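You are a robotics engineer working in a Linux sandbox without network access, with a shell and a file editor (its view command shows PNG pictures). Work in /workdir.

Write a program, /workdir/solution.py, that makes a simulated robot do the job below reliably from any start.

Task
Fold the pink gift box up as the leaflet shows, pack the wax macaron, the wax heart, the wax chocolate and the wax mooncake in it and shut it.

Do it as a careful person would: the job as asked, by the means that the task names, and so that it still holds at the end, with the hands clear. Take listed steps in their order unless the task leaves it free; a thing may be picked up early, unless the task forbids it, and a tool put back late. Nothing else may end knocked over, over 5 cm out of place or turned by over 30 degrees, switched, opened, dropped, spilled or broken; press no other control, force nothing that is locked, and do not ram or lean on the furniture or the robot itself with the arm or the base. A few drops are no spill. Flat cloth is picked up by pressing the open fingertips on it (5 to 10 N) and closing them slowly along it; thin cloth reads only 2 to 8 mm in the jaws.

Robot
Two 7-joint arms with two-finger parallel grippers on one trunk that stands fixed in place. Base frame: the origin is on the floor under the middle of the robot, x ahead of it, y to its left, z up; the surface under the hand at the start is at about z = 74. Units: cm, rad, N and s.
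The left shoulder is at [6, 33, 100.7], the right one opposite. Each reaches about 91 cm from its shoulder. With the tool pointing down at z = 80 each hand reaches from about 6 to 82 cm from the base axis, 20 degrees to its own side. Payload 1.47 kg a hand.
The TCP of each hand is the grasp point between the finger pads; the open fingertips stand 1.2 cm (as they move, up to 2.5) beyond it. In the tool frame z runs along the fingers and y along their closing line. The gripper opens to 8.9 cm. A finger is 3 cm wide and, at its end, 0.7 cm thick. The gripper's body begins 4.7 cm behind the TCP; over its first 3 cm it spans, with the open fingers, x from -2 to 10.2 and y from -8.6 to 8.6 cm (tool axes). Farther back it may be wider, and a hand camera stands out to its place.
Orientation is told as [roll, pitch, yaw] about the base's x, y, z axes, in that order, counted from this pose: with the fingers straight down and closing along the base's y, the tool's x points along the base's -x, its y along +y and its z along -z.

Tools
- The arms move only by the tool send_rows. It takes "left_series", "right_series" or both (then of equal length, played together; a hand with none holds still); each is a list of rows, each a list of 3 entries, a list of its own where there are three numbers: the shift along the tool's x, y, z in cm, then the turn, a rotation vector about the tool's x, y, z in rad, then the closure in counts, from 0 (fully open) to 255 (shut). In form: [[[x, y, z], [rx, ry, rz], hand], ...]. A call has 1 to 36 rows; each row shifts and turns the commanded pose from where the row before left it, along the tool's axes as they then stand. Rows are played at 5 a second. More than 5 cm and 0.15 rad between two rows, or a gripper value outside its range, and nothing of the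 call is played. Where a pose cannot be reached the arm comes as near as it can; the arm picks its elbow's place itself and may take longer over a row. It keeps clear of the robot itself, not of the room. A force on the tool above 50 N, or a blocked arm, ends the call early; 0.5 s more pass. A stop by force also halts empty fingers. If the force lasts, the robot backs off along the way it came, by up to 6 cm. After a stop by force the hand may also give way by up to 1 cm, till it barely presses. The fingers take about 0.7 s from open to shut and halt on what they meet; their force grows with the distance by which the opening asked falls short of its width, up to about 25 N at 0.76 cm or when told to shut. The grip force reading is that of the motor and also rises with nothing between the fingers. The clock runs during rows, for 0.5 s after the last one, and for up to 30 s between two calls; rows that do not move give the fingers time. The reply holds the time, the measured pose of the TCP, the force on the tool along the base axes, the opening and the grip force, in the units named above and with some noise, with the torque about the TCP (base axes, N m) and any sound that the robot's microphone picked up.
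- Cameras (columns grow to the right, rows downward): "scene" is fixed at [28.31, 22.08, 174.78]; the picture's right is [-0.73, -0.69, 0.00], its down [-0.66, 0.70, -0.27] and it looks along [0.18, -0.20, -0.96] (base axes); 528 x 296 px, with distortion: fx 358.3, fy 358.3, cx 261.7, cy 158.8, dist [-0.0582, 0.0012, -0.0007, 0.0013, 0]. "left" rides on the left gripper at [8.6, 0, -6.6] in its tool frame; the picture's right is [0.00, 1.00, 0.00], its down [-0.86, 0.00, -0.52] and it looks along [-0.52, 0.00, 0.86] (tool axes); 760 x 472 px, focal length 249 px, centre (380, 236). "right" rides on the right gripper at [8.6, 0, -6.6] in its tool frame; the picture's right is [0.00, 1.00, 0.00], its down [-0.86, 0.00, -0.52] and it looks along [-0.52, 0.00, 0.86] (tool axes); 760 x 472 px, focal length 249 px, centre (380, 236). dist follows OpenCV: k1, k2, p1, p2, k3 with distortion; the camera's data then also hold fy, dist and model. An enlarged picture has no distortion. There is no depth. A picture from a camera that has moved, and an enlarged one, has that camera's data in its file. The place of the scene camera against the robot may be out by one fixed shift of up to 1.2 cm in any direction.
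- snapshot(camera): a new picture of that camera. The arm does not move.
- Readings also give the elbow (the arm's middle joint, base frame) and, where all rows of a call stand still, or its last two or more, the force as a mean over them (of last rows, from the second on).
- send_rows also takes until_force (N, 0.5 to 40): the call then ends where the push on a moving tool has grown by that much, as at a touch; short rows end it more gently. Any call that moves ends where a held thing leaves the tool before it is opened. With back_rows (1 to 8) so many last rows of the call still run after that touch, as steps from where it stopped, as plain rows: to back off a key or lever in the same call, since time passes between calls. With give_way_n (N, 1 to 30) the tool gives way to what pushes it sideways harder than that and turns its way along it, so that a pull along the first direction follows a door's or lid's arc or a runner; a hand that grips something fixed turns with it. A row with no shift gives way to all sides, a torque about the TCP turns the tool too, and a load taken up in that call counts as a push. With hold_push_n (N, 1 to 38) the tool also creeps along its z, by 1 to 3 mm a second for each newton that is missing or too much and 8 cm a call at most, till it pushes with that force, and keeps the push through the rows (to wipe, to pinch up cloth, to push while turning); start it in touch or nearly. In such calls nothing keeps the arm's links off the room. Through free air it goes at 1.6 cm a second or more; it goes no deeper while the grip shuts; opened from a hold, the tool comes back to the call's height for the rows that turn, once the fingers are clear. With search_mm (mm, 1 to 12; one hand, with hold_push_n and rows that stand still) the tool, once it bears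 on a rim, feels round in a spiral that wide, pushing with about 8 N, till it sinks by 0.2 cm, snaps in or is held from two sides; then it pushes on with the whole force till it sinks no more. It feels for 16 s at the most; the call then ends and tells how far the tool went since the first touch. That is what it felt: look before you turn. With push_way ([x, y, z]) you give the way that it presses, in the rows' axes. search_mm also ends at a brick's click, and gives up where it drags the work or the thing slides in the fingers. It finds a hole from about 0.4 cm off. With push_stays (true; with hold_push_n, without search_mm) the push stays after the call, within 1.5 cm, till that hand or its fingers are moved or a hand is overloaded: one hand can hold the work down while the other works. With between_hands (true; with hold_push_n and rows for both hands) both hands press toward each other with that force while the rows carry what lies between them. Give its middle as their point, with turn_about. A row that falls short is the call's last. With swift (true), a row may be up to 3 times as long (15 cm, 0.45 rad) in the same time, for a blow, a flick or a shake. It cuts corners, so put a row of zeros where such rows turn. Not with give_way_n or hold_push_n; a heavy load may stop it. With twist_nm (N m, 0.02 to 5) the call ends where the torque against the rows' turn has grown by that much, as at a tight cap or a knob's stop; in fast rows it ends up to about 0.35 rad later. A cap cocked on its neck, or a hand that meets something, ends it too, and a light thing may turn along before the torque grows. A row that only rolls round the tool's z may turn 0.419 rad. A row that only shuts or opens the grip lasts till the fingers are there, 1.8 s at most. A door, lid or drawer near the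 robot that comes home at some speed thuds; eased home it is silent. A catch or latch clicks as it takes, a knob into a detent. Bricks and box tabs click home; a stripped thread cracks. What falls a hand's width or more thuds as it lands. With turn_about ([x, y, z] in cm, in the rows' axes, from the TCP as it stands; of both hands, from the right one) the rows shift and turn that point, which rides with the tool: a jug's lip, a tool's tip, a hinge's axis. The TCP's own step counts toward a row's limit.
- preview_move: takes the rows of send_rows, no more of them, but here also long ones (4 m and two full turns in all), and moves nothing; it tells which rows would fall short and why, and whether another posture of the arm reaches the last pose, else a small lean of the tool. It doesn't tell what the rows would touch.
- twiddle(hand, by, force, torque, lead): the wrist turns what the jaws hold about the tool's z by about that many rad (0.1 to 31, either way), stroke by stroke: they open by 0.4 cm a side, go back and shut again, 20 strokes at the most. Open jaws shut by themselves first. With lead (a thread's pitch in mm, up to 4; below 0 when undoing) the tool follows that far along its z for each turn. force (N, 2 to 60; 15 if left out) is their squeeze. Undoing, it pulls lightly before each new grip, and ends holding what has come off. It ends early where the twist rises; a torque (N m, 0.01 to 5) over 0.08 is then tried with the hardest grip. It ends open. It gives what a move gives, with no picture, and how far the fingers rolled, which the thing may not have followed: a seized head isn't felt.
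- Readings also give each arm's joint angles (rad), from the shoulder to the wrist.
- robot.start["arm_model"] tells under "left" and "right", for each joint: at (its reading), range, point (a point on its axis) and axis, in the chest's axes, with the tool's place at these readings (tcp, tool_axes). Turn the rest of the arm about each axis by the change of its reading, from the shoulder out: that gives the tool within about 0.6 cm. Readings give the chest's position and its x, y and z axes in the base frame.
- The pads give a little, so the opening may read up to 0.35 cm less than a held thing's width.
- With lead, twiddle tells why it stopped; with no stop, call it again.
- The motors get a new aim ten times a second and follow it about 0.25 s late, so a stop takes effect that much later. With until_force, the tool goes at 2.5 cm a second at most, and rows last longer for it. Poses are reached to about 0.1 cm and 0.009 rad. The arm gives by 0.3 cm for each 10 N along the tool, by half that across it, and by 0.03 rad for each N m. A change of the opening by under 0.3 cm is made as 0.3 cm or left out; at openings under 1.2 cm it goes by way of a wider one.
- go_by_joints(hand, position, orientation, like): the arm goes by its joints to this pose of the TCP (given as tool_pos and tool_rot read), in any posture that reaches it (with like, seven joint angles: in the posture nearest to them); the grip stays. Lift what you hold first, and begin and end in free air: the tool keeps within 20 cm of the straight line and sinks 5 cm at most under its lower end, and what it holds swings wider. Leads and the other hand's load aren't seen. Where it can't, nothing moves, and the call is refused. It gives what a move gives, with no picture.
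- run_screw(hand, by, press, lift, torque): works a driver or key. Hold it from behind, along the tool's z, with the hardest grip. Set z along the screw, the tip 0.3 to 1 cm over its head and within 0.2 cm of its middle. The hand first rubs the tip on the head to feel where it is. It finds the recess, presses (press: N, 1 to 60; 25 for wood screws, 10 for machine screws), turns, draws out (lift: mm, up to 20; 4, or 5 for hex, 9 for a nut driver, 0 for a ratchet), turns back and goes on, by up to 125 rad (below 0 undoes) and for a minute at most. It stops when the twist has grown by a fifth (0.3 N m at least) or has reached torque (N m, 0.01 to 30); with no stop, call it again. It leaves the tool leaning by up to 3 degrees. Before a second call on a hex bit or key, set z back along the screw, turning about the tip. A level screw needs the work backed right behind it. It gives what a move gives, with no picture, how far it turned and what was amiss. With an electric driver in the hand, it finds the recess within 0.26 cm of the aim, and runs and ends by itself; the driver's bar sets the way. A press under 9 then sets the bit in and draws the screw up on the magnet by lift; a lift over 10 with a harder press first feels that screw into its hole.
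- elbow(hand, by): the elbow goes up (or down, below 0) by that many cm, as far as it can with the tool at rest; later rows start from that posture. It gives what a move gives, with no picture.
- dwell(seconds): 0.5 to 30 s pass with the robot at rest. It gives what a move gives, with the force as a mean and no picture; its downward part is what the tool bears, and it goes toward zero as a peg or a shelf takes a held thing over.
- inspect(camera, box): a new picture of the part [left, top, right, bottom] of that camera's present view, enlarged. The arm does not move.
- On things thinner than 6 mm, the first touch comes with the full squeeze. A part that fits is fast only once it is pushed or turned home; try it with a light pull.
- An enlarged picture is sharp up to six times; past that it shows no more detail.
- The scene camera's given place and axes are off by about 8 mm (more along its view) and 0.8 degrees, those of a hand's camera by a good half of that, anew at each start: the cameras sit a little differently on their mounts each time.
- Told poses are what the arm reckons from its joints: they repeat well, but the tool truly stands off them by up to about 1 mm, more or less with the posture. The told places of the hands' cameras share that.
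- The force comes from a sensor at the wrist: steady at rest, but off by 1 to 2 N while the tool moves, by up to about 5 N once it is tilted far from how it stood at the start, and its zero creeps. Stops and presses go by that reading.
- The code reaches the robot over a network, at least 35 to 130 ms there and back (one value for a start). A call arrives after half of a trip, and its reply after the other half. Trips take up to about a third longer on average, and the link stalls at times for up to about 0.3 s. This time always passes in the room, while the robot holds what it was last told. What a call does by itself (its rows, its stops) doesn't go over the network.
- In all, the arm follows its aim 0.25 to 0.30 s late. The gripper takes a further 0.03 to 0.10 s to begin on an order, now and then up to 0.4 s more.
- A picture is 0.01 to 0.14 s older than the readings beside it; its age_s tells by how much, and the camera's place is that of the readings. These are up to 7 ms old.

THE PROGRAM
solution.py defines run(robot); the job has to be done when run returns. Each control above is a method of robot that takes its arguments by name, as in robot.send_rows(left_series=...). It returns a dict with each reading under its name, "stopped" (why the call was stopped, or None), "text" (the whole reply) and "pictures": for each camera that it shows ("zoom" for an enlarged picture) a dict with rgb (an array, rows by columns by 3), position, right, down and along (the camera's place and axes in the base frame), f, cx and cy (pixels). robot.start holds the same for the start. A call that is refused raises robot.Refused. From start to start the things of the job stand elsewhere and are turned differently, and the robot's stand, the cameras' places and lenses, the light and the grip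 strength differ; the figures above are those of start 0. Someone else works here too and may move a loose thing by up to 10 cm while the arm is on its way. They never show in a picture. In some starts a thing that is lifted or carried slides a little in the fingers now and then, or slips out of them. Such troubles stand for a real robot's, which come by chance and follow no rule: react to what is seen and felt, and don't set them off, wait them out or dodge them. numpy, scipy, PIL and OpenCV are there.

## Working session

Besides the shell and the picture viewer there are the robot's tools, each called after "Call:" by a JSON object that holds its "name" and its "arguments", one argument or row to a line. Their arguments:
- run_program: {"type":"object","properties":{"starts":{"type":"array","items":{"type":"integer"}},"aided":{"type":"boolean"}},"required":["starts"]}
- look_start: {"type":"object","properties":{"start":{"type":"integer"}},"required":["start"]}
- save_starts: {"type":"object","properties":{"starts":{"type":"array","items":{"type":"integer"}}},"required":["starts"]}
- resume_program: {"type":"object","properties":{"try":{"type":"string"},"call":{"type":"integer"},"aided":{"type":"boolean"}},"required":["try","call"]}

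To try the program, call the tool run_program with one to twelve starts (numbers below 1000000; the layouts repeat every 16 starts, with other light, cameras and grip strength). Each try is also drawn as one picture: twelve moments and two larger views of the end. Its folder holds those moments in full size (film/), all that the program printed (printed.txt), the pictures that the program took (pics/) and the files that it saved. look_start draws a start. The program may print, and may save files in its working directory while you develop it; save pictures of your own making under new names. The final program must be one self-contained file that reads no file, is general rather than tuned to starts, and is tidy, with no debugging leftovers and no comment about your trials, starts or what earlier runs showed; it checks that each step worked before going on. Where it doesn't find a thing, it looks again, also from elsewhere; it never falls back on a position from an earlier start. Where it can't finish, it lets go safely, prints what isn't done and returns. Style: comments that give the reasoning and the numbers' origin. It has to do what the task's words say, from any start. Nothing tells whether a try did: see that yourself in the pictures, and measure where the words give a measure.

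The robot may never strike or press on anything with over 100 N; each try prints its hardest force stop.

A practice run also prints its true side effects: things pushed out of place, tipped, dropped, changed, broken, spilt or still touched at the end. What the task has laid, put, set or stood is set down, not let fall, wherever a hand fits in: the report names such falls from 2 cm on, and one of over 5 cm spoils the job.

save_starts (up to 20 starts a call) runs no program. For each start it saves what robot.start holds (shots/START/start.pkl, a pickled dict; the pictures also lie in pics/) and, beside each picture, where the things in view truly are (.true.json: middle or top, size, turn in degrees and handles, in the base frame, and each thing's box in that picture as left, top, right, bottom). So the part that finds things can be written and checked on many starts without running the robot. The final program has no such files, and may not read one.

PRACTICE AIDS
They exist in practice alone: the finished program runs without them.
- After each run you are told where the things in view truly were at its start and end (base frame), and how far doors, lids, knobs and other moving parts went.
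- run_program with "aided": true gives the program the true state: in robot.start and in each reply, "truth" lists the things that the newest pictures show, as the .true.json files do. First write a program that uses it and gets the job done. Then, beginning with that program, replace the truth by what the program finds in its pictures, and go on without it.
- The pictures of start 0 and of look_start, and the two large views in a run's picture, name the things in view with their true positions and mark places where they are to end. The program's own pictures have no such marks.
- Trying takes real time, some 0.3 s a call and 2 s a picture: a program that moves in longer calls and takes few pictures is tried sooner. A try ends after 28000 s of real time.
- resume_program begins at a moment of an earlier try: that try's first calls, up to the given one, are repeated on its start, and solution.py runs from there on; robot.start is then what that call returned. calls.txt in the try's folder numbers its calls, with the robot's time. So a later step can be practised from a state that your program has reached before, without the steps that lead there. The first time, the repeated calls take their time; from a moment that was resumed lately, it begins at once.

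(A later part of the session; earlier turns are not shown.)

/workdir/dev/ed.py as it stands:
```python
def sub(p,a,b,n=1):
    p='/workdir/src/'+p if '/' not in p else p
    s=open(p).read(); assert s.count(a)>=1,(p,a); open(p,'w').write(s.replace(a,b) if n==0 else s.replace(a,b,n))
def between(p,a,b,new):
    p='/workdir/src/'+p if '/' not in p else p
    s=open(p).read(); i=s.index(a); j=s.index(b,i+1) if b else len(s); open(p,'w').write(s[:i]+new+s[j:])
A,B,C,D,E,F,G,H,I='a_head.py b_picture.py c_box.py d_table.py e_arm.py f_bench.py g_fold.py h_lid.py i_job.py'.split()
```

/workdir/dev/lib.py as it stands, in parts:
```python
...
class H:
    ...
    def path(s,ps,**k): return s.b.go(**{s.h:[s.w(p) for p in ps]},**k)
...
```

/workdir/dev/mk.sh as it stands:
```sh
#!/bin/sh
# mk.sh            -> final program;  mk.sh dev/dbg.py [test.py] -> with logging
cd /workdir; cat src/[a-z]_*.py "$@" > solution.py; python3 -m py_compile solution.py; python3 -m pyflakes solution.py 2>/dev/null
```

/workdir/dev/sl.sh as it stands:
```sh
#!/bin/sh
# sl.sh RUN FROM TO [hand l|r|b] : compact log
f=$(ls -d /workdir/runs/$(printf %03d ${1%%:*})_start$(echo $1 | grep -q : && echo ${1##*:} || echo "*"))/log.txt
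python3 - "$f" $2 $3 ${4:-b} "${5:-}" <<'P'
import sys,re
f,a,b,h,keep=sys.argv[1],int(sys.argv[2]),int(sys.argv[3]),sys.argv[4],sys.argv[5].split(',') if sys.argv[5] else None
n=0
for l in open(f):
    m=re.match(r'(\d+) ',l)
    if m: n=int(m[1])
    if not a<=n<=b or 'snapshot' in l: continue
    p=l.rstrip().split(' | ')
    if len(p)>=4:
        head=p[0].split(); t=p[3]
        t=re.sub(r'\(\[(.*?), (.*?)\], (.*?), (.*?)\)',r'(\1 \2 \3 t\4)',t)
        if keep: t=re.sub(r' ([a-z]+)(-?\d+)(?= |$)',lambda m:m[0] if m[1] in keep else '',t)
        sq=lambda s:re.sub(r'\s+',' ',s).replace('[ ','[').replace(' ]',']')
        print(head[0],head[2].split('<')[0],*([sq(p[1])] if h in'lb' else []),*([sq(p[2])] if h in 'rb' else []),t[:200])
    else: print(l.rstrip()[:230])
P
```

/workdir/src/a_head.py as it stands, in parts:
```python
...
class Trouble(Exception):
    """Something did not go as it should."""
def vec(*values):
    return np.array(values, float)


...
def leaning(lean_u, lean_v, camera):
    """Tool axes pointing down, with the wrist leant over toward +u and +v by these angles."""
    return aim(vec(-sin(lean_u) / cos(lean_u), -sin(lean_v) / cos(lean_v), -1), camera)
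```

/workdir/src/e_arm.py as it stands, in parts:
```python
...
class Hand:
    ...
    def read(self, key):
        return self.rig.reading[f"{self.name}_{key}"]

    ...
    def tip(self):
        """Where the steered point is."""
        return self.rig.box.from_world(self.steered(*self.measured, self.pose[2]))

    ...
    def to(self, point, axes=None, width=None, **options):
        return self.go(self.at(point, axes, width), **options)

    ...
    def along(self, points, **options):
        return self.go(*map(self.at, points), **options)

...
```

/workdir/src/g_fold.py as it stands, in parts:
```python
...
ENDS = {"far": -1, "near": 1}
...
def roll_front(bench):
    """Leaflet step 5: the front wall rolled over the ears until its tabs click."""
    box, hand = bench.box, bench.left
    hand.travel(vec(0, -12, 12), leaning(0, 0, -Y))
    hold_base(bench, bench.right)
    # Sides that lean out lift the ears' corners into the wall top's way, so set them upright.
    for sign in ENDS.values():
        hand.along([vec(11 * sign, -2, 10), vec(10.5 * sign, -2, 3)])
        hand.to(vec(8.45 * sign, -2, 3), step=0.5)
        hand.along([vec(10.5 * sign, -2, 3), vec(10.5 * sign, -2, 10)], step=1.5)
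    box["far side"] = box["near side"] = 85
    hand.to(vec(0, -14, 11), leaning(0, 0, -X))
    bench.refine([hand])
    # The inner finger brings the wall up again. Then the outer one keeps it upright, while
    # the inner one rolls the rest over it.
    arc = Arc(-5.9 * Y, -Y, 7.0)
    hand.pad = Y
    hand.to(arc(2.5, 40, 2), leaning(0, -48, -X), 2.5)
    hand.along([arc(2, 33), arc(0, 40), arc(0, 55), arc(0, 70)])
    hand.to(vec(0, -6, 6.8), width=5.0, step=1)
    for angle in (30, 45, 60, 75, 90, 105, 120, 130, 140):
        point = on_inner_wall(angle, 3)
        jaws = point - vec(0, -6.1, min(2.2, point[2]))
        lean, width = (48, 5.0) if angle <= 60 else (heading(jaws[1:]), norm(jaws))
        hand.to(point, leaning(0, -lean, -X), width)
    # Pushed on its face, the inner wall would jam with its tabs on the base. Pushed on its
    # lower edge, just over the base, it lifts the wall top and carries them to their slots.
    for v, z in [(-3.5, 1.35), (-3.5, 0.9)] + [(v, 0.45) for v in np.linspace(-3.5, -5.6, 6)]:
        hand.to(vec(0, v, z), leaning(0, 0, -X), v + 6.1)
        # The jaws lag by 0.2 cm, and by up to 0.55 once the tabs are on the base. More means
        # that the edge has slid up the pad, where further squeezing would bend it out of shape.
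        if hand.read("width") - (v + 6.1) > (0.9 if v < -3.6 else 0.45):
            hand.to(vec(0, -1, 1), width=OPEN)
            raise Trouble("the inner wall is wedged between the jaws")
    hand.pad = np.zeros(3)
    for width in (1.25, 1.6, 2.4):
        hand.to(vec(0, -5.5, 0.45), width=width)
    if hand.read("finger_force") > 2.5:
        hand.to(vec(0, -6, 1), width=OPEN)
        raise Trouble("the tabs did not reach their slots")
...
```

```bash
cd /workdir; cat src/a_head.py src/e_arm.py
```

```text
"""Fold the pink gift box as its leaflet shows, pack the four wax sweets and shut it.

Lengths are in cm, forces in N and angles in degrees. The box frame has its origin on the
table under the middle of the box's base; +u runs along the front wall toward the robot,
+v toward the lid (the robot's right) and +z up.
"""
import re
from collections import namedtuple
from contextlib import suppress
from itertools import product

import cv2
import numpy as np
from scipy.ndimage import distance_transform_edt, map_coordinates
from scipy.spatial.transform import Rotation

TABLE = 74.0  # height of the table top, as the task gives it
X, Y, Z = np.eye(3)


class Trouble(Exception):
    """Something did not go as it should."""


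def vec(*values):
    return np.array(values, float)


def norm(vector):
    return float(np.linalg.norm(vector))


def unit(vector):
    return np.asarray(vector, float) / norm(vector)


def sin(angle):
    return np.sin(np.radians(angle))


def cos(angle):
    return np.cos(np.radians(angle))


def heading(vector):
    return float(np.degrees(np.arctan2(vector[1], vector[0])))


def wrap(angle):
    return (angle + 180) % 360 - 180


def turn(axis, angle):
    """Matrix of a turn about a unit axis."""
    cross = np.array([[0, -axis[2], axis[1]], [axis[2], 0, -axis[0]], [-axis[1], axis[0], 0]])
    return np.eye(3) + sin(angle) * cross + (1 - cos(angle)) * cross @ cross


def level(angle):
    """The level unit vector with that heading."""
    return vec(cos(angle), sin(angle), 0)


def aim(fingers, camera):
    """Tool axes with z along `fingers` and x, the camera's side, toward `camera`."""
    z = unit(fingers)
    x = unit(camera - z * (z @ camera))
    return np.column_stack([x, np.cross(z, x), z])


def leaning(lean_u, lean_v, camera):
    """Tool axes pointing down, with the wrist leant over toward +u and +v by these angles."""
    return aim(vec(-sin(lean_u) / cos(lean_u), -sin(lean_v) / cos(lean_v), -1), camera)



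# ---------------------------------------------------------------------------- the arms

OPEN = 8.89  # the opening at 0 counts; it falls evenly to nothing at 255
DOWN = np.diag([-1.0, 1.0, -1.0])  # the tool's axes at zero roll, pitch and yaw
WRIST = 17.4  # from the shut fingertips back to the wrist's bend
REACH = 69.0  # level distance from the shoulder up to which the wrist still works freely
STIFFNESS = 20.0  # N for each cm by which a hand is held off its commanded pose


def beyond(width):
    """How far the fingertips stand beyond the TCP; they swing on an arc as they close."""
    return np.interp(width, [0, 1.9, 4.4, 6.7, OPEN], [2.43, 2.51, 2.38, 1.94, 1.24])


class Hand:
    """One arm, steered by a point on its fingertips that is given in the box frame.

    A pose is (TCP, tool axes, opening) in the base frame; `pose` holds the commanded one.
    """

    def __init__(self, rig, name, side):
        self.rig, self.name, self.side = rig, name, side
        self.shoulder = vec(6, 33 * side, 100.7)
        self.camera = Camera()
        self.pad = np.zeros(3)  # steer the pad on this side; if zero, the middle between them
        self.zero = np.zeros(3)
        self.push = 0
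        self.pose = *self.measured, self.read("width")

    def read(self, key):
        return self.rig.reading[f"{self.name}_{key}"]

    @property
    def measured(self):
        axes = Rotation.from_euler("xyz", self.read("tool_rot")).as_matrix() @ DOWN
        return vec(*self.read("tool_pos")), axes

    def sync(self):
        """Take the measured pose as the commanded one, as the robot does after a stop."""
        self.pose = *self.measured, self.pose[2]

    def steered(self, place, axes, width):
        side = np.sign(axes[:, 1] @ self.rig.box.axes @ self.pad)
        return place + axes @ vec(0, side * width / 2, beyond(width))

    @property
    def tip(self):
        """Where the steered point is."""
        return self.rig.box.from_world(self.steered(*self.measured, self.pose[2]))

    @property
    def goal(self):
        """Where the steered point is told to be."""
        return self.rig.box.from_world(self.steered(*self.pose))

    @property
    def force(self):
        mean = self.rig.reading.get(self.name + "_mean force", self.read("contact_force"))
        return vec(*mean) @ self.rig.box.axes - self.zero

    def tare(self):
        self.zero = self.zero + self.force

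    def at(self, point, axes=None, width=None):
        """The pose that brings the steered point there; axes and opening stay unless given."""
        axes = self.pose[1] if axes is None else self.rig.box.axes @ axes
        width = self.pose[2] if width is None else width
        return self.rig.box.to_world(point) - self.steered(0, axes, width), axes, width

    def go(self, *poses, **options):
        return self.rig.move({self: poses}, **options)

    def to(self, point, axes=None, width=None, **options):
        return self.go(self.at(point, axes, width), **options)

    def by(self, shift, **options):
        return self.to(self.goal + shift, **options)

    def along(self, points, **options):
        return self.go(*map(self.at, points), **options)

    def grip(self, width):
        """Open or shut the fingers where they are, and return the opening that results."""
        self.go(*[(*self.pose[:2], width)] * 4)
        return self.read("width")

    def outward(self, place):
        return heading(place[:2] - self.shoulder[:2])

    def stretch(self, place):
        return norm(place[:2] - self.shoulder[:2])

    def reaching(self, point):
        """Tool axes that point down at a point, leant back as far as its distance asks for."""
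        place = self.rig.box.to_world(point)
        lean = np.clip((self.stretch(place) - REACH) / WRIST, 0, 0.6)
        return aim(lean * level(self.outward(place) - self.rig.box["yaw"]) - Z, -X)

    def posture(self, place, axes):
        """Joint angles for a pose with the arm in one upright plane, clear of the room's walls.

        Found by damped least squares on the robot's own arm model, its third joint held at 0.
        """
        model, chest = self.rig.arm_model[self.name], vec(*self.rig.reading["chest position"])

        def forward(angles):
            turned, shift, points, ways = np.eye(3), np.zeros(3), [], []
            for point, axis, change in zip(chest + model["point"], model["axis"], angles - model["at"]):
                points.append(turned @ point + shift)
                ways.append(turned @ axis)
                step = turn(axis, np.degrees(change))
                shift, turned = shift + turned @ (point - step @ point), turned @ step
            tool = turned @ np.transpose(model["tool_axes"])
            return turned @ (chest + model["tcp"]) + shift, tool, np.array(points), np.array(ways)

        # The first and last joints count the other way round in the left arm.
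        twist = wrap(heading(axes[:, 0]) - self.outward(place))
        angles = vec(-self.side * np.radians(self.outward(place)), 0.3, 0, 1.9, 0, 0.95,
                     self.side * np.radians(twist))
        free = [0, 1, 3, 4, 5, 6]
        for _ in range(60):
            tcp, tool, points, ways = forward(angles)
            miss = np.r_[(place - tcp) / 30, Rotation.from_matrix(axes @ tool.T).as_rotvec()]
            if norm(miss) < 1e-3:
                break
            slopes = np.vstack([np.cross(ways, tcp - points).T / 30, ways.T])[:, free]
            step = slopes.T @ np.linalg.solve(slopes @ slopes.T + 1e-3 * np.eye(6), miss)
            angles[free] += step * min(1, 0.2 / abs(step).max())
        return np.clip(np.radians(wrap(np.degrees(angles))), -3.05, 3.05)

    def rise(self, height):
        if self.rig.holder is self:
            self.rig.holder = None
        if self.goal[2] < height - 0.5:
            self.by(Z * (height - self.goal[2]), step=4.5)

    def swing(self, pose):
        """Go through free air by the joints, which also brings a drifted elbow back."""
        place, axes, width = pose
        turns = Rotation.from_matrix(axes @ DOWN).as_euler("xyz")
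        self.rig.call("go_by_joints", hand=self.name, position=place.tolist(),
                      orientation=turns.tolist(), like=self.posture(place, axes).tolist())
        self.pose = place, axes, self.pose[2]
        if abs(width - self.pose[2]) > 0.05:
            self.go(pose)

    def travel(self, point, axes, width=0.0):
        """Rise, then swing to a pose that is well above everything."""
        self.pad = np.zeros(3)
        self.rise(min(point[2], 12))
        self.swing(self.at(point, axes, width))

    def press(self, point, axes, push):
        """Come down on a point with shut fingers, and hold the box there with that push."""
        self.pad = np.zeros(3)
        self.to(point + 1.6 * Z, axes, 0.0)
        self.tare()
        self.to(point - Z, step=0.25, until_force=3)
        self.push = push
        self.bear_down()
        self.rig.holder = self

    def bear_down(self):
        for _ in range(7):
            if abs(self.force[2] - self.push) < 1.5 and norm(self.force[:2]) < 2:
                return
            self.go(self.trimmed(limit=0.5))
        if self.force[2] < self.push / 2:
            raise Trouble("the hand found nothing to press on")

    def trimmed(self, against=0, limit=0.3):
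        """The pose that restores the push and leaves just that sideways force on the hand."""
        miss = self.force - against - self.push * Z
        return self.at(self.goal + np.clip(miss / (1.15 * STIFFNESS), -limit, limit))

    def rows(self, poses, step):
        """Cut straight moves through the poses into steps that one row may make."""
        cut, (place, axes, _) = [], self.pose
        for goal, goal_axes, width in poses:
            turning = Rotation.from_matrix(axes.T @ goal_axes).as_rotvec()
            count = int(max(norm(goal - place) / step, norm(turning) / 0.135) + 1 - 1e-6) or 1
            cut += [(place + (goal - place) * share,
                     axes @ Rotation.from_rotvec(turning * share).as_matrix(), width)
                    for share in np.arange(1, count + 1) / count]
            place, axes = goal, goal_axes
        return cut

    def row(self, pose):
        """The row that takes the commanded pose on to this one."""
        (place, axes, _), self.pose = self.pose, pose
        return [(axes.T @ (pose[0] - place)).tolist(),
                Rotation.from_matrix(axes.T @ pose[1]).as_rotvec().tolist(),
                float(np.clip(255 * (1 - pose[2] / OPEN), 0, 255))]


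class Rig:
    """Both arms and the box that they work on."""

    def __init__(self, robot):
        self.robot, self.reading, self.arm_model = robot, robot.start, robot.start["arm_model"]
        self.box = Box(55, 0, 180)  # in front of the robot, until the pictures tell better
        self.hands = self.left, self.right = Hand(self, "left", 1), Hand(self, "right", -1)
        self.holder = None  # the hand that presses the box on the table
        self.carrier = None  # the hand that holds a sweet

    def call(self, tool, **arguments):
        held_at = self.holder and self.holder.steered(*self.holder.measured, 0)
        try:
            self.reading = getattr(self.robot, tool)(**arguments)
        except self.robot.Refused as refusal:
            raise Trouble(f"the robot refused a move ({refusal})") from None
        if self.holder:  # the card sticks to the fingers better than to the table
            shift = self.holder.steered(*self.holder.measured, 0) - held_at
            self.box["x"], self.box["y"] = (self.box.origin + shift)[:2]
        return self.reading["stopped"] or ""

    def wait(self, seconds):
        self.call("dwell", seconds=seconds)

    def picture(self, hand):
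        return Picture(self.robot.snapshot(camera=hand.name)["pictures"][hand.name], hand.camera)

    def move(self, paths, step=3.0, restarts=4, **options):
        """Move hands together through their poses. Tells whether a touch ended the move."""
        paths = {hand: hand.rows(poses, step) for hand, poses in paths.items()}
        count = max(map(len, paths.values()))
        paths = {hand: path + path[-1:] * (count - len(path)) for hand, path in paths.items()}
        for first in range(0, count, 36):
            series = {hand.name + "_series": [hand.row(pose) for pose in path[first:first + 36]]
                      for hand, path in paths.items()}
            stopped = self.call("send_rows", **series, **options)
            if not stopped and "out of reach" not in self.reading["text"]:
                continue
            short = max(norm(hand.measured[0] - hand.pose[0]) for hand in paths)
            for hand in self.hands if stopped else paths:
                hand.sync()
            if "as much as was asked" in stopped:
                return True
            if "left the tool" in stopped and not self.carrier and restarts:
                # Card that springs off an open finger ends a call too; the rest is still due.
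                row = re.search(r"row (\d+)", stopped)
                rest = min(first + (int(row[1]) if row else 36), count) - 1
                paths = {hand: path[rest:] for hand, path in paths.items()}
                if self.holder and self.holder not in paths:
                    self.holder.bear_down()  # a stop takes the push off both hands
                return self.move(paths, step, restarts - 1, **options)
            if stopped or short > 1:
                raise Trouble(stopped or "a pose was out of reach")
        return False
```

```bash
cd /workdir; cat src/i_job.py; cat dev/rs.py
```

```text
# ---------------------------------------------------------------------------- the job

# The floor plan of the flat blank with the fingers that work round it.
FOLDING_ROOM = np.array([(u, v, 0) for u, v in mirrored(
    [(3, -17.8), (8.3, -15.3), (12.6, -10.8), (14.6, -4), (14.6, 5), (12.6, 10), (11.3, 20), (6.4, 24.8)])])
# Two rows that keep 0.6 cm or more from where the wings and the flap come down.
SLOTS = {"macaron": vec(-3.2, 3.0, 0), "heart": vec(3.2, 3.0, 0),
         "chocolate": vec(-3.0, -1.9, 0), "mooncake": vec(3.2, -1.7, 0)}


def choose_places(bench):
    """Where the box is to stand for the sides, for the front wall and for the lid."""
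    table, options = bench.table, []
    for x, y in product(np.arange(44, 56, 0.25), (1.5, 0, -2, -4)):
        place, inset = Box(x, y, 180), x - table.edge
        # The near side is lifted from the table or from beyond its edge, but not from the
        # edge itself; and the base's middle has to be well on the table.
        cost = 20 * max(5 - inset, 0) + 20 * max(min(inset - 9.6, 14.2 - inset), 0)
        cost += 10 * max(bench.right.stretch(place.to_world(vec(-15, 1, 0))) - REACH, 0)
        room = table.covered(place.to_world(np.vstack([FOLDING_ROOM, [(-17.5, -6, 0), (-17.5, 8, 0)]])))
        cost += 0.3 * np.sum(room * (table.clutter > 1.5))
        cost += 3 * sum(table.read(room, sweet.outline).any() for sweet in bench.sweets.values())
        cost += (y < 0) + (inset < 9) + 0.03 * abs(x - 50)
        options.append((cost, x, y))
    _, x, y = min(options)
    firm = max(x, table.edge + 9.3)  # the whole tray on the table, to bear the press on its wall
    # Farther to the right, the arm that reaches round the lid would come near the room's wall.
    return Box(x, y, 180), Box(firm, y, 180), Box(firm, max(y, 1), 180)


def lid_room(bench, place):
    """Where no sweet may lie once the lid is up, since the left hand then packs them all."""
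    points = bench.table.points
    u, v = np.moveaxis((points - place.origin[:2]) @ place.axes[:2, :2], -1, 0)
    beyond_reach = np.linalg.norm(points - bench.left.shoulder[:2], axis=2) > REACH + 4.5
    return (v > 0) | ((abs(u) < 14.6) & (v > -7.8)) | ((abs(u) < 1.2) & (v > -16)) | beyond_reach


def clear_for_folding(bench, place):
    bench.settle(place, bench.table.covered(place.to_world(FOLDING_ROOM)) > 0)


def clear_for_lid(bench, place):
    if bench.box["lid"] < 30:  # once it is coming down, it covers the wall to pull the tray by
        bench.settle(place, lid_room(bench, place))


def pack(bench):
    for name, slot in SLOTS.items():
        if not bench.sweets[name].packed:
            bench.carry(name, slot=slot)


def each(creases, top):
    """Scans of single creases over all the angles at which they may stand."""
    return [((crease,), [(angle,) for angle in range(-8, top, 4)]) for crease in creases]


def at_least(creases, angle):
    return lambda bench: min(bench.box[crease] for crease in creases) > angle


SIDES, WINGS = [end + " side" for end in ENDS], [end + " wing" for end in ENDS]
EARS = [f"{end} {wall} ear" for end in ENDS for wall in ("back", "front")]
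# Panels that hang together are scanned together, over the shapes that they may be left in.
SIDE_SCANS = [((f"{end} side", f"{end} back ear", f"{end} front ear"),
               [(angle, 0, 0) for angle in range(0, 36, 4)]
               + [(angle, ear, ear) for angle in range(36, 100, 4) for ear in (-6, -16, -26)])
              for end in ENDS]
FRONT_SCAN = (("front wall", "wall top", "inner wall"),
              [(angle, 0, 0) for angle in range(0, 31, 5)]
              + list(product(range(35, 71, 5), (15, 35, 55), (0, 20, 40, 60))) + [(90, 90, 90)])
BACK_SCAN = (("back wall", "lid"), list(product(range(0, 67, 6), range(-6, 37, 6))))
LID_SCAN = (("back wall", "lid", "flap"),
            [(np.interp(angle, [0, 40, 93], [42, 60, 87]), angle,
              np.interp(angle, [0, 60, 93], [38, 50, 86])) for angle in range(0, 94, 3)])

# Each step: its words, what is cleared first and for which of the box's places, the work,
# the creases to measure afterwards, and the check on what the pictures then show.
Step = namedtuple("Step", "words clear place work scans done")
STEPS = [
    Step("lay the blank ready", clear_for_folding, 0, Bench.calibrate, (), lambda bench: True),
    Step("fold the sides up", clear_for_folding, 0, fold_sides, SIDE_SCANS,
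         at_least(SIDES, 66)),
    Step("fold the ears in", clear_for_folding, 1, fold_ears, each(SIDES + EARS, 100),
         at_least(EARS, 60)),
    Step("raise the front wall", clear_for_folding, 1, raise_front, [FRONT_SCAN],
         at_least(["front wall"], 35)),
    Step("roll it over", clear_for_folding, 1, roll_front, [FRONT_SCAN],
         at_least(["front wall"], 82)),
    Step("raise the back wall", clear_for_lid, 2, raise_back_wall, [BACK_SCAN],
         at_least(["back wall"], 30)),
    Step("fold the wings and the flap in", clear_for_lid, 2, fold_lid_edges,
         [BACK_SCAN] + each(WINGS + ["flap"], 120),
         lambda bench: at_least(WINGS, 86)(bench) and bench.box["flap"] > 25),
    Step("pack the sweets", clear_for_lid, 2, pack, (),
         lambda bench: all(sweet.packed for sweet in bench.sweets.values())),
    Step("shut the lid", clear_for_lid, 2, shut_lid, [LID_SCAN],
         lambda bench: bench.box["back wall"] + bench.box["lid"] > 172),
]


def let_go(bench):
    """Set down what is carried, loosen the jaws and draw both hands back along their fingers."""
    if bench.carrier and bench.carrier.read("width") > 2:
        bench.lower_load()
    bench.carrier = None
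    if bench.holder:
        bench.holder.rise(bench.holder.goal[2] + 2.5)
    for hand in bench.hands:
        if hand.read("width") > 0.1:
            hand.grip(min(hand.read("width") + 1.5, OPEN))
    for hand in bench.hands:
        if hand.goal[2] < 16:
            hand.by(-6 * hand.pose[1][:, 2] @ bench.box.axes, step=1.5)


def do(bench, step, places):
    """Do a step until the pictures show that it has worked."""
    for _ in range(4):
        try:
            step.clear(bench, places[step.place])
            step.work(bench)
            worked = True
        except Trouble as trouble:
            print("Trying again, since", trouble)
            let_go(bench)
            worked = False
        bench.stand_by(step.scans)
        if worked and step.done(bench):
            return
    raise Trouble("it did not work in four tries")


def run(robot):
    bench, due = Bench(robot), list(STEPS)
    try:
        bench.survey()
        places = choose_places(bench)
        bench.stand_by()
        while due:
            do(bench, due[0], places)
            due.pop(0)
        print("The box is folded, packed and shut.")
    except Trouble as trouble:
        print(f"Stopped, since {trouble}. Not done: {'; '.join(step.words for step in due)}.")
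        with suppress(Trouble):
            let_go(bench)
    for hand in bench.hands:
        with suppress(Trouble):
            bench.step_aside(hand)
#!/usr/bin/env python3
"""rs.py RUN CALL FIRST [LAST] [extra.py]: build a solution that resumes from the state pickled at that call"""
import sys,glob,zlib,base64,re,os,ast
run,st=(sys.argv[1]+':*').split(':')[:2]; run,call,first=int(run),int(sys.argv[2]),int(sys.argv[3]); last=int(sys.argv[4]) if len(sys.argv)>4 else 99
d=glob.glob('/workdir/runs/%03d_start%s'%(run,st))[0]
blob=base64.b64encode(zlib.compress(open(d+'/state_%03d.pkl'%call,'rb').read())).decode()
m=re.search(r'places (\[.*\])',open(d+'/log.txt').read())
extra=open(sys.argv[5]).read() if len(sys.argv)>5 else '_pre = None\n'
open('/workdir/dev/_rs.py','w').write('\n_BASE=%d; _PLACES=%s\n_BLOB=%r\ndef _test(robot):\n    _log("## places", _PLACES); _resume(robot,_BLOB,%d,%d,_pre)\n'%(call,m[1] if m else None,blob,first,last)+extra)
os.system('sh /workdir/dev/mk.sh dev/dbg.py dev/_rs.py'); print(os.path.basename(d),call)
```

```bash
cd /workdir; python3 - <<'EOF'
import sys
sys.path.insert(0,'/workdir/dev')
from ed import *
sub(G,'''    for sign in ENDS.values():
        hand.along([vec(11 * sign, -2, 10), vec(10.5 * sign, -2, 3)])
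        hand.to(vec(8.45 * sign, -2, 3), step=0.5)
        hand.along([vec(10.5 * sign, -2, 3), vec(10.5 * sign, -2, 10)], step=1.5)
''','''    # The finger's rib, which begins 0.9 cm over its tip, does the pushing.
    for sign in ENDS.values():
        beside = [vec(11.3 * sign, -2, 10), vec(11.3 * sign, -2, 2)]
        hand.along(beside)
        hand.to(vec(8.55 * sign, -2, 2), step=0.5)
        hand.along(beside[::-1], step=1.5)
''')
sub(G,'''        hand.to(point, leaning(0, -lean, -X), width)
''','''        hand.to(point, leaning(0, -lean, -X), width)
        # The finger lags by up to 0.3 cm here. Against a block it would bend the wrong crease.
        if angle <= 120 and hand.tip[2] > point[2] + 0.55:
            raise Trouble("the wall top does not close over the ears")
''')
sub(G,'''        # The jaws lag by 0.2 cm, and by up to 0.55 once the tabs are on the base. More means
        # that the edge has slid up the pad, where further squeezing would bend it out of shape.
        if hand.read("width") - (v + 6.1) > (0.9 if v < -3.6 else 0.45):''','''        # The jaws lag by 0.2 cm, and by up to 1.1 once the tabs drag on the base. More means
        # that the edge has slid up the pad, where further squeezing would bend it out of shape.
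        if hand.read("width") - (v + 6.1) > (1.25 if v < -3.6 else 0.45):''')
EOF
ls runs/088_start25/*.pkl; python3 dev/rs.py 88:25 200 4 4
```

```text
runs/088_start25/looks.pkl
runs/088_start25/state_014.pkl
runs/088_start25/state_026.pkl
runs/088_start25/state_028.pkl
runs/088_start25/state_032.pkl
runs/088_start25/state_036.pkl
runs/088_start25/state_110.pkl
runs/088_start25/state_155.pkl
runs/088_start25/state_200.pkl
runs/088_start25/state_244.pkl
runs/088_start25/state_256.pkl
runs/088_start25/state_302.pkl
runs/088_start25/state_362.pkl
runs/088_start25/state_438.pkl
088_start25 200
```

Call:
{"name": "resume_program", "arguments": {
  "try": "088_start25",
  "call": 200,
  "aided": true
}}

```text
start 25: the program ran to its end; ended at 555 s after 182 calls; force stops 0; side effects: none; picture: runs/089_start25/film.png
truly, at the start (base frame, cm): pink gift box middle [46.4, 0.0, 74.1], turned -164.0 degrees; wax macaron middle [45.6, 20.5, 75.0], turned 79.0 degrees; pink gift box inside top [46.5, -0.2, 74.3], turned -164.0 degrees; wax heart middle [54.6, 22.4, 74.9], turned 20.0 degrees; wax chocolate middle [70.8, -28.2, 74.8], turned 135.0 degrees; wax mooncake middle [51.2, -42.5, 74.9], turned -19.0 degrees; pink gift box inner wall middle [43.1, 12.0, 74.1], turned to 0.0 degrees (shut 90.0, open 0.0); pink gift box wall top middle [43.7, 9.8, 74.1], turned to -0.0 degrees (shut 90.0, open 0.0); pink gift box front wall middle [44.3, 7.6, 74.1], turned to -0.0 degrees (shut 90.0, open 0.0); core pin middle [42.0, 30.5, 77.3], turned -90.0 degrees; pink gift box left front ear middle [53.5, 10.3, 74.1], turned to -0.0 degrees (shut 90.0, open 0.0); pink gift box right front ear middle [35.0, 5.1, 74.1], turned to -0.0 degrees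 (shut 90.0, open 0.0); core pin middle [42.0, 34.5, 77.3], turned -90.0 degrees; pink gift box left side middle [55.7, 2.6, 74.1], turned to 0.0 degrees (shut 90.0, open 0.0); pink gift box right side middle [37.2, -2.6, 74.1], turned to 0.0 degrees (shut 90.0, open 0.0); brass thumb nut middle [52.0, 32.5, 74.8], turned -90.0 degrees
truly, at the end (base frame, cm): pink gift box middle [49.0, 0.6, 74.2], turned -177.0 degrees; wax macaron middle [45.6, 20.5, 75.0], turned 79.0 degrees; pink gift box inside top [49.0, 0.4, 74.3], turned -177.0 degrees; wax heart middle [54.6, 22.4, 74.9], turned 20.0 degrees; wax chocolate middle [70.8, -28.2, 74.8], turned 135.0 degrees; wax mooncake middle [51.2, -42.5, 74.9], turned -19.0 degrees; pink gift box wall top middle [48.7, 6.2, 78.1], turned to 90.6 degrees (shut 90.0, open 0.0); pink gift box front wall middle [48.6, 6.5, 76.1], turned to 89.2 degrees (shut 90.0, open 0.0); pink gift box inner wall middle [48.7, 5.8, 76.1], turned to 88.4 degrees (shut 90.0, open 0.0); pink gift box left front ear middle [53.9, 6.4, 76.1], turned to 89.5 degrees (shut 90.0, open 0.0); pink gift box lid middle [49.8, -14.7, 74.2], turned to -0.1 degrees (shut 90.0, open 0.0); pink gift box back wall middle [49.4, -7.3, 74.2], turned to 0.0 degrees (shut 90.0, open 0.0); pink gift box left back ear middle [54.7, -4.8, 76.1], turned to 87.8 degrees (shut 90.0, open 0.0); pink gift box right back ear middle [43.8, -5.4, 76.1], turned to 88.1 degrees (shut 90.0, open 0.0); pink gift box left side middle [56.6, 1.0, 76.1], turned to 89.1 degrees (shut 90.0, open 0.0); pink gift box right side middle [41.3, 0.1, 76.1], turned to 89.1 degrees (shut 90.0, open 0.0)
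truly, parts that move: pink gift box inner wall turns from 90 (shut) to 0 (open) degrees: 0 at the start, 0 to 108.2 on the way, 88.4 at the end; pink gift box wall top turns from 90 (shut) to 0 (open) degrees: -0 at the start, -0.2 to 98.4 on the way, 90.6 at the end; pink gift box front wall turns from 90 (shut) to 0 (open) degrees: -0 at the start, -0 to 90.8 on the way, 89.2 at the end; pink gift box left front ear turns from 90 (shut) to 0 (open) degrees: -0 at the start, -21.5 to 153.2 on the way, 89.5 at the end; pink gift box right front ear turns from 90 (shut) to 0 (open) degrees: -0 at the start, -31.7 to 152.4 on the way, 89.5 at the end; pink gift box left side turns from 90 (shut) to 0 (open) degrees: 0 at the start, 0 to 143.5 on the way, 89.1 at the end; pink gift box right side turns from 90 (shut) to 0 (open) degrees: 0 at the start, 0 to 147.2 on the way, 89.1 at the end; pink gift box right lid wing turns from 90 (shut) to 0 (open) degrees: 0 at the start, 0 to 0.3 on the way, 0.2 at the end
244 Trying again, since the inner wall is wedged between the jaws
382 end calls 382 clock 555.2 real 236
```

```bash
cd /workdir; sh dev/sl.sh 89:25 208 382 l fw,wt,iw,fs,ns,ffe,nfe | sed 's/(.*t0)//' | grep -v 'bear_down\|swing\|rise' | cut -c1-150
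```

```text
210 roll_front:1418 l [-11.25 -1.92 2.01] F[-0.4 0.3 0.] w0.00  fw48 wt12 ns77 nfe89 fs76 ffe89
211 roll_front:1419 l [-8.86 -2.12 2.05] F[-6.1 0.3 -1.4] w0.00  fw48 wt12 ns77 nfe89 fs92 ffe89
212 roll_front:1420 l [-11.22 -2.04 9.97] F[-0.2 0. -0.6] w0.00  fw48 wt12 ns77 nfe89 fs86 ffe89
213 roll_front:1418 l [11.33 -1.91 2.02] F[0. 0.4 0.] w0.00  fw48 wt12 ns77 nfe89 fs86 ffe89
214 roll_front:1419 l [8.99 -1.95 2.03] F[6.9 -0.4 2.7] w0.00  fw48 wt12 ns92 nfe89 fs86 ffe89
215 roll_front:1420 l [11.38 -2.01 10.] F[0.1 0.1 -0.1] w0.00  fw48 wt12 ns88 nfe89 fs86 ffe89
216 roll_front:1422 l [0.09 -14.04 10.96] F[-0.3 0.3 -0.2] w0.00  fw48 wt12 ns88 nfe89 fs86 ffe89
look 217 roll_front:1423<_resume:1901 s0.79 [49.45  0.32  0.76] err [ 0.15 -0.08  0.76]
218 roll_front:1428 l [0.02 -13.15 8.04] F[0. 0.4 -0.8] w2.48  fw48 wt12 ns88 nfe89 fs86 ffe89
219 roll_front:1429 l [0.08 -8.33 6.51] F[-0.1 -0.7 -0.9] w2.48  fw70 wt14 iw2 ns88 nfe89 fs86 ffe89
220 roll_front:1430 l [0.11 -5.98 6.76] F[0.7 -0.9 0.3] w4.96  fw86 wt16 iw3 ns88 nfe89 fs86 ffe89
221 roll_front:1435 l [0.07 -4.25 7.28] F[0.3 -1.9 -0.1] w5.00  fw91 wt24 iw7 ns88 nfe90 fs86 ffe90
222 roll_front:1435 l [0.05 -3.47 6.79] F[1.1 -2.8 1.5] w5.00  fw91 wt33 iw12 ns88 nfe90 fs86 ffe90
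223 roll_front:1435 l [0.04 -2.85 6.12] F[0.3 -2.3 1.9] w5.04  fw91 wt46 iw12 ns88 nfe90 fs86 ffe91
224 roll_front:1435 l [0.03 -2.4 5.18] F[0.5 -2.1 1.8] w4.76  fw91 wt61 iw12 ns88 nfe92 fs86 ffe93
225 roll_front:1435 l [0.06 -2.21 4.25] F[1. -1.8 2.2] w4.36  fw91 wt76 iw11 ns88 nfe93 fs87 ffe94
226 roll_front:1435 l [0.04 -2.28 3.51] F[1.4 -1.7 2.6] w4.00  fw91 wt88 iw11 ns89 nfe93 fs89 ffe93
227 roll_front:1435 l [0.04 -2.63 2.8] F[0.4 -1.5 3.8] w3.56  fw91 wt97 iw15 ns90 nfe92 fs90 ffe93
228 roll_front:1435 l [0.03 -2.86 2.41] F[0.6 -2.7 4.4] w3.40  fw91 wt98 iw22 ns90 nfe92 fs90 ffe92
229 roll_front:1435 l [0.03 -3.16 2.2] F[0.8 -1.8 6.9] w3.12  fw91 wt98 iw28 ns90 nfe91 fs90 ffe92
230 roll_front:1442 l [-0.02 -3.6 1.61] F[0.4 -2. 6.1] w2.64  fw91 wt98 iw44 ns90 nfe91 fs90 ffe91
231 roll_front:1442 l [0.1 -3.56 1.18] F[-0.5 0.4 0.1] w2.76  fw90 wt98 iw48 ns90 nfe90 fs90 ffe90 stopped in row 1 (left hand): the held thing left t
##   ! 231 roll_front:1442<_resume:1901 stopped in row 1 (left hand): the held thing left the tool; the commanded pose is now the measured one
237 roll_front:1442 l [0. -3.58 1.2] F[2.9 -3. 4.9] w2.76  fw89 wt98 iw48 ns90 nfe90 fs90 ffe90
238 roll_front:1442 l [-0.11 -3.56 0.89] F[2.5 -3.4 5.9] w2.76  fw90 wt98 iw50 ns90 nfe90 fs90 ffe90
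239 roll_front:1442 l [-0.16 -3.97 0.74] F[1.5 -3.5 5.] w2.40  fw90 wt98 iw57 ns90 nfe90 fs90 ffe90
240 roll_front:1442 l [-0.15 -4.25 0.76] F[0.4 -1. 4.] w2.28  fw88 wt97 iw60 ns90 nfe89 fs90 ffe89
241 roll_front:1442 l [-0.15 -4.51 0.81] F[0.7 0.5 2.5] w2.16  fw88 wt92 iw67 ns89 nfe89 fs89 ffe89
242 roll_front:1442 l [-0.13 -4.86 0.81] F[0.3 1.7 3.] w1.96  fw88 wt86 iw77 ns89 nfe89 fs89 ffe89
243 roll_front:1442 l [-0.16 -5.11 0.83] F[-0.6 3.9 3.5] w1.84  fw88 wt82 iw83 ns89 nfe89 fs89 ffe89
244 roll_front:1446 l [-0.02 -1.02 0.97] F[-0. -0.1 -0.4] w8.88  fw51 wt57 iw40 ns88 nfe89 fs86 ffe88
## Trying again, since the inner wall is wedged between the jaws
246 grip:649 l [-0.06 -1.02 0.98] F[0.1 0.1 -0.2] w8.88  fw50 wt57 iw40 ns88 nfe89 fs86 ffe88
247 let_go:1780 l [-0.1 -1. 7.03] F[-0.1 0.2 -0.4] w8.88  fw50 wt57 iw40 ns88 nfe89 fs86 ffe88
248 let_go:1780 l [-0.08 -0.99 6.99] F[-0.2 0.2 -0.4] w8.88  fw50 wt57 iw40 ns88 nfe89 fs86 ffe88
## look 257 stand_by:954<_resume:1901 s0.93 [49.13  0.1   0.82] err [ 0.03 -0.2  -0.18] fw46/50 wt57/57 iw45/40
look 260 hold_base:1259<roll_front:1413 s0.90 [49.16 -0.09  1.05] err [ 0.06 -0.39  0.05]
261 press:721 l [-0.07 -12.21 12.02] F[-0.1 0.5 -0.5] w0.00  fw50 wt57 iw40 ns88 nfe89 fs86 ffe88
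262 press:723 l [-0.06 -12.21 12.02] F[0.1 0.6 -0.5] w0.00  fw50 wt57 iw40 ns88 nfe89 fs86 ffe88
267 roll_front:1418 l [-11.29 -1.94 2.08] F[-0.1 0.1 -0.7] w0.00  fw50 wt57 iw40 ns88 nfe89 fs86 ffe88
268 roll_front:1419 l [-8.89 -2.11 2.05] F[-6.3 0.3 -1.4] w0.00  fw50 wt57 iw40 ns88 nfe89 fs92 ffe88
269 roll_front:1420 l [-11.18 -1.98 9.91] F[0.1 0.1 -0.6] w0.00  fw50 wt57 iw40 ns88 nfe89 fs86 ffe88
270 roll_front:1418 l [11.38 -1.94 1.99] F[-0.1 0. -0.1] w0.00  fw50 wt57 iw40 ns88 nfe89 fs86 ffe88
271 roll_front:1419 l [8.95 -1.95 2.02] F[7. -0.6 2.4] w0.00  fw50 wt57 iw40 ns92 nfe89 fs86 ffe88
272 roll_front:1420 l [11.35 -1.97 9.97] F[0.1 0.3 -0.3] w0.00  fw50 wt57 iw40 ns88 nfe89 fs86 ffe88
273 roll_front:1422 l [0.01 -13.97 10.97] F[0. 0.2 -0.3] w0.00  fw50 wt57 iw40 ns88 nfe89 fs86 ffe88
look 274 roll_front:1423<_resume:1901 s0.83 [49.21  0.17  1.13] err [ 0.01 -0.23  0.13]
275 roll_front:1428 l [-0. -13.1 8.07] F[0.1 -0.1 -0.6] w2.48  fw50 wt57 iw40 ns88 nfe89 fs86 ffe88
276 roll_front:1429 l [0.07 -8.23 6.52] F[0.1 -0.1 -0.9] w2.48  fw50 wt57 iw40 ns88 nfe89 fs86 ffe88
277 roll_front:1430 l [0.07 -5.96 6.8] F[-0.3 0.1 -0.2] w5.00  fw50 wt57 iw40 ns88 nfe89 fs86 ffe88
278 roll_front:1435 l [0.03 -4.2 7.31] F[-0.4 -0.9 -1.] w5.04  fw69 wt57 iw40 ns88 nfe89 fs86 ffe88
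279 roll_front:1435 l [0.04 -3.37 6.75] F[-0.1 -2.7 0.2] w5.04  fw80 wt57 iw40 ns88 nfe89 fs86 ffe88
280 roll_front:1435 l [0.04 -2.88 6.01] F[-0.1 -3.5 1.6] w5.04  fw88 wt57 iw40 ns88 nfe89 fs86 ffe90
281 roll_front:1435 l [0.06 -2.45 5.1] F[0.5 -3.3 0.9] w4.80  fw89 wt56 iw40 ns88 nfe89 fs86 ffe90
282 roll_front:1435 l [0.1 -2.38 4.02] F[-0.2 -3.7 -1.5] w4.24  fw89 wt57 iw41 ns88 nfe90 fs86 ffe91
283 roll_front:1435 l [0.08 -2.35 3.26] F[-0.1 -3. -0.5] w4.04  fw91 wt64 iw44 ns88 nfe90 fs86 ffe93
284 roll_front:1435 l [0.07 -2.66 2.53] F[0.9 -3.5 0.4] w3.60  fw91 wt71 iw50 ns88 nfe90 fs87 ffe94
285 roll_front:1435 l [0.09 -2.94 2.12] F[0. -3.1 1.] w3.36  fw91 wt75 iw54 ns88 nfe91 fs87 ffe94
286 roll_front:1435 l [0.03 -3.5 1.95] F[2. -3.7 2.5] w2.56  fw91 wt80 iw62 ns88 nfe91 fs88 ffe94
287 roll_front:1442 l [-0.03 -3.6 1.46] F[0.1 -4.1 4.2] w2.76  fw91 wt84 iw60 ns89 nfe91 fs88 ffe93
288 roll_front:1442 l [-0.03 -3.62 1.07] F[0.1 -4.5 5.] w2.76  fw91 wt87 iw60 ns89 nfe91 fs89 ffe93
289 roll_front:1442 l [-0.02 -3.64 0.62] F[0. -4.7 5.] w2.80  fw90 wt89 iw62 ns89 nfe90 fs89 ffe92
290 roll_front:1442 l [0. -4.05 0.43] F[-1.4 -3.7 2.6] w2.36  fw90 wt89 iw69 ns89 nfe90 fs89 ffe91
291 roll_front:1442 l [-0.01 -4.38 0.48] F[-1. -3.4 2.1] w2.12  fw89 wt86 iw75 ns89 nfe89 fs88 ffe90
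292 roll_front:1442 l [-0.01 -4.68 0.52] F[0. -3. 2.3] w1.92  fw89 wt82 iw83 ns88 nfe89 fs88 ffe90
293 roll_front:1442 l [0.01 -5.07 0.53] F[-2.1 0.7 1.7] w1.60  fw89 wt75 iw94 ns88 nfe89 fs88 ffe90
294 roll_front:1442 l [-0.02 -5.33 0.54] F[-2. 2.3 3.1] w1.48  fw89 wt73 iw99 ns88 nfe89 fs88 ffe89
295 roll_front:1450 l [-0.02 -5.59 0.51] F[-0.8 -0.9 2.8] w1.44  fw89 wt72 iw100 ns88 nfe89 fs88 ffe89
296 roll_front:1450 l [0.14 -5.46 0.33] F[1.6 0.8 -0.3] w1.76  fw88 wt77 iw90 ns88 nfe89 fs88 ffe89
297 roll_front:1450 l [0.04 -5.38 0.48] F[0.6 1.9 0.8] w2.48  fw88 wt78 iw82 ns88 nfe89 fs88 ffe89
298 roll_front:1454 l [0.07 -5.44 5.84] F[0.3 -0. -0.4] w2.44  fw51 wt57 iw54 ns88 nfe89 fs86 ffe89
299 press:721 l [0.1 -5.44 5.69] F[0.1 -0.1 -0.4] w0.00  fw51 wt57 iw54 ns88 nfe89 fs86 ffe89
300 press:723 l [0.06 -5.41 4.41] F[0.1 0.1 0.3] w0.00  fw50 wt62 iw59 ns88 nfe89 fs87 ffe89
308 press_ridge:1467 l [0.67 -5.73 4.07] F[-1.3 0.6 2.3] w0.00  fw52 wt58 iw67 ns90 nfe92 fs90 ffe92
## look 316 stand_by:954<_resume:1901 s0.95 [48.97  0.29  1.95] err [-0.03 -0.21 -0.05] fw45/51 wt62/57 iw55/54
look 319 hold_base:1259<roll_front:1413 s0.91 [49.08  0.13  2.02] err [ 0.08 -0.37  0.02]
320 press:721 l [0.07 -12.11 11.96] F[0. 0.1 -0.2] w0.00  fw51 wt57 iw54 ns88 nfe89 fs86 ffe89
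321 press:723 l [0.08 -12.11 11.96] F[-0.1 0.3 0.1] w0.00  fw51 wt57 iw54 ns88 nfe89 fs86 ffe89
326 roll_front:1418 l [-11.22 -2.04 1.99] F[0.4 0.3 -0.4] w0.00  fw51 wt57 iw54 ns88 nfe89 fs86 ffe89
327 roll_front:1419 l [-8.82 -2.17 2.07] F[-6.4 0.4 -2.4] w0.00  fw51 wt57 iw54 ns88 nfe89 fs92 ffe89
328 roll_front:1420 l [-11.19 -2. 9.98] F[-0.1 0.1 -0.1] w0.00  fw51 wt57 iw54 ns88 nfe89 fs86 ffe89
329 roll_front:1418 l [11.39 -1.98 1.95] F[-0.1 0.5 -0.2] w0.00  fw51 wt57 iw54 ns88 nfe89 fs86 ffe89
330 roll_front:1419 l [8.95 -2. 1.99] F[7.6 -0.4 3.2] w0.00  fw51 wt57 iw54 ns92 nfe89 fs86 ffe89
331 roll_front:1420 l [11.43 -1.98 9.96] F[-0.1 0.6 0.] w0.00  fw51 wt57 iw54 ns88 nfe89 fs86 ffe89
332 roll_front:1422 l [0.07 -14. 10.93] F[0.1 0.2 0.2] w0.00  fw51 wt57 iw54 ns88 nfe89 fs86 ffe89
look 333 roll_front:1423<_resume:1901 s0.78 [49.24  0.34  2.25] err [ 0.14 -0.16  0.25]
334 roll_front:1428 l [0.11 -13.16 8.06] F[-0.2 0.5 -0.4] w2.48  fw51 wt57 iw54 ns88 nfe89 fs86 ffe89
335 roll_front:1429 l [0.02 -8.38 6.53] F[0.5 0.3 -0.3] w2.48  fw51 wt57 iw54 ns88 nfe89 fs86 ffe89
336 roll_front:1430 l [0.12 -6.06 6.74] F[0.1 0.4 -0.2] w5.00  fw51 wt57 iw54 ns88 nfe89 fs86 ffe89
337 roll_front:1435 l [0.08 -4.29 7.31] F[-0.5 -0.2 0.] w5.04  fw68 wt57 iw54 ns88 nfe89 fs86 ffe89
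338 roll_front:1435 l [0.06 -3.56 6.76] F[-0.2 -1.1 0.1] w5.04  fw76 wt57 iw54 ns88 nfe89 fs86 ffe89
339 roll_front:1435 l [0.1 -3.06 6.] F[0.6 -3.1 1.5] w5.04  fw83 wt57 iw53 ns88 nfe89 fs86 ffe89
340 roll_front:1435 l [0.11 -2.57 5.04] F[1. -3. 0.7] w4.84  fw86 wt57 iw53 ns88 nfe89 fs86 ffe89
341 roll_front:1435 l [0.13 -2.39 4.04] F[-0.8 -2.6 -1.9] w4.52  fw85 wt57 iw53 ns88 nfe89 fs86 ffe89
342 roll_front:1435 l [0.11 -2.45 3.29] F[0.8 -2.5 0.2] w4.08  fw88 wt58 iw54 ns88 nfe89 fs86 ffe89
343 roll_front:1435 l [0.1 -2.68 2.58] F[0.2 -1.9 -0.2] w3.64  fw90 wt63 iw58 ns88 nfe90 fs86 ffe92
344 roll_front:1435 l [0.08 -2.97 2.17] F[1.2 -2. 1.4] w3.32  fw90 wt67 iw62 ns88 nfe90 fs86 ffe94
345 roll_front:1435 l [0.05 -3.33 1.99] F[1.4 -3.3 4.2] w2.96  fw91 wt70 iw66 ns88 nfe90 fs86 ffe94
346 roll_front:1442 l [-0.06 -3.66 1.56] F[0.2 -0.5 0.2] w2.56  fw89 wt76 iw72 ns88 nfe90 fs87 ffe92 stopped in row 1 (left hand): the held thing left
##   ! 346 roll_front:1442<_resume:1901 stopped in row 1 (left hand): the held thing left the tool; the commanded pose is now the measured one
353 roll_front:1442 l [-0.02 -3.68 1.54] F[-0.7 -2.7 3.2] w2.56  fw90 wt76 iw72 ns88 nfe90 fs87 ffe92
354 roll_front:1442 l [-0.07 -3.66 1.09] F[-0.2 -4. 4.3] w2.60  fw90 wt79 iw72 ns88 nfe90 fs88 ffe92
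355 roll_front:1442 l [-0.09 -3.68 0.68] F[-0.4 -4. 4.2] w2.60  fw90 wt80 iw74 ns88 nfe90 fs88 ffe92
356 roll_front:1442 l [-0.03 -4.03 0.5] F[-0.9 -2.2 1.9] w2.32  fw89 wt77 iw81 ns88 nfe90 fs88 ffe90
357 roll_front:1442 l [0. -4.45 0.43] F[-1.9 -3.1 0.5] w1.84  fw89 wt78 iw88 ns88 nfe89 fs88 ffe90
358 roll_front:1442 l [0.01 -4.74 0.46] F[0.3 -0.8 -0.1] w1.68  fw89 wt76 iw93 ns88 nfe89 fs88 ffe90
359 roll_front:1442 l [-0.01 -5.25 0.52] F[-0.1 -0.7 2.1] w1.08  fw90 wt70 iw108 ns88 nfe90 fs88 ffe90
360 roll_front:1442 l [-0.01 -5.54 0.52] F[0.5 2.4 1.6] w0.92  fw90 wt72 iw108 ns88 nfe90 fs88 ffe90
361 roll_front:1450 l [-0.04 -5.58 0.42] F[0. -1.9 0.4] w1.32  fw89 wt77 iw102 ns88 nfe90 fs88 ffe90
362 roll_front:1450 l [0.04 -5.49 0.43] F[0.1 0.4 0.2] w1.64  fw89 wt78 iw101 ns88 nfe90 fs88 ffe90
363 roll_front:1450 l [0.07 -5.5 0.47] F[-0.1 0.5 0.4] w2.44  fw89 wt78 iw101 ns88 nfe90 fs88 ffe90
364 roll_front:1454 l [0.04 -5.5 5.92] F[0. 0.5 -0.2] w2.44  fw89 wt78 iw101 ns88 nfe90 fs88 ffe90
365 press:721 l [0.03 -5.58 5.8] F[0.1 0.3 0.] w0.00  fw89 wt78 iw100 ns88 nfe90 fs88 ffe90
366 press:723 l [0.01 -5.57 4.22] F[0.2 -0.4 0.4] w0.00  fw89 wt82 iw97 ns88 nfe90 fs88 ffe90 heard: click, click
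374 press_ridge:1467 l [0.62 -5.96 4.11] F[-0.7 1.1 1.8] w0.00  fw89 wt91 iw88 ns89 nfe90 fs89 ffe90
## look 382 stand_by:954<_resume:1901 s0.86 [49.    0.37  3.26] err [-0.   -0.23  0.26] fw88/89 wt88/91 iw90/88
## end calls 382 clock 555.2 real 236
```

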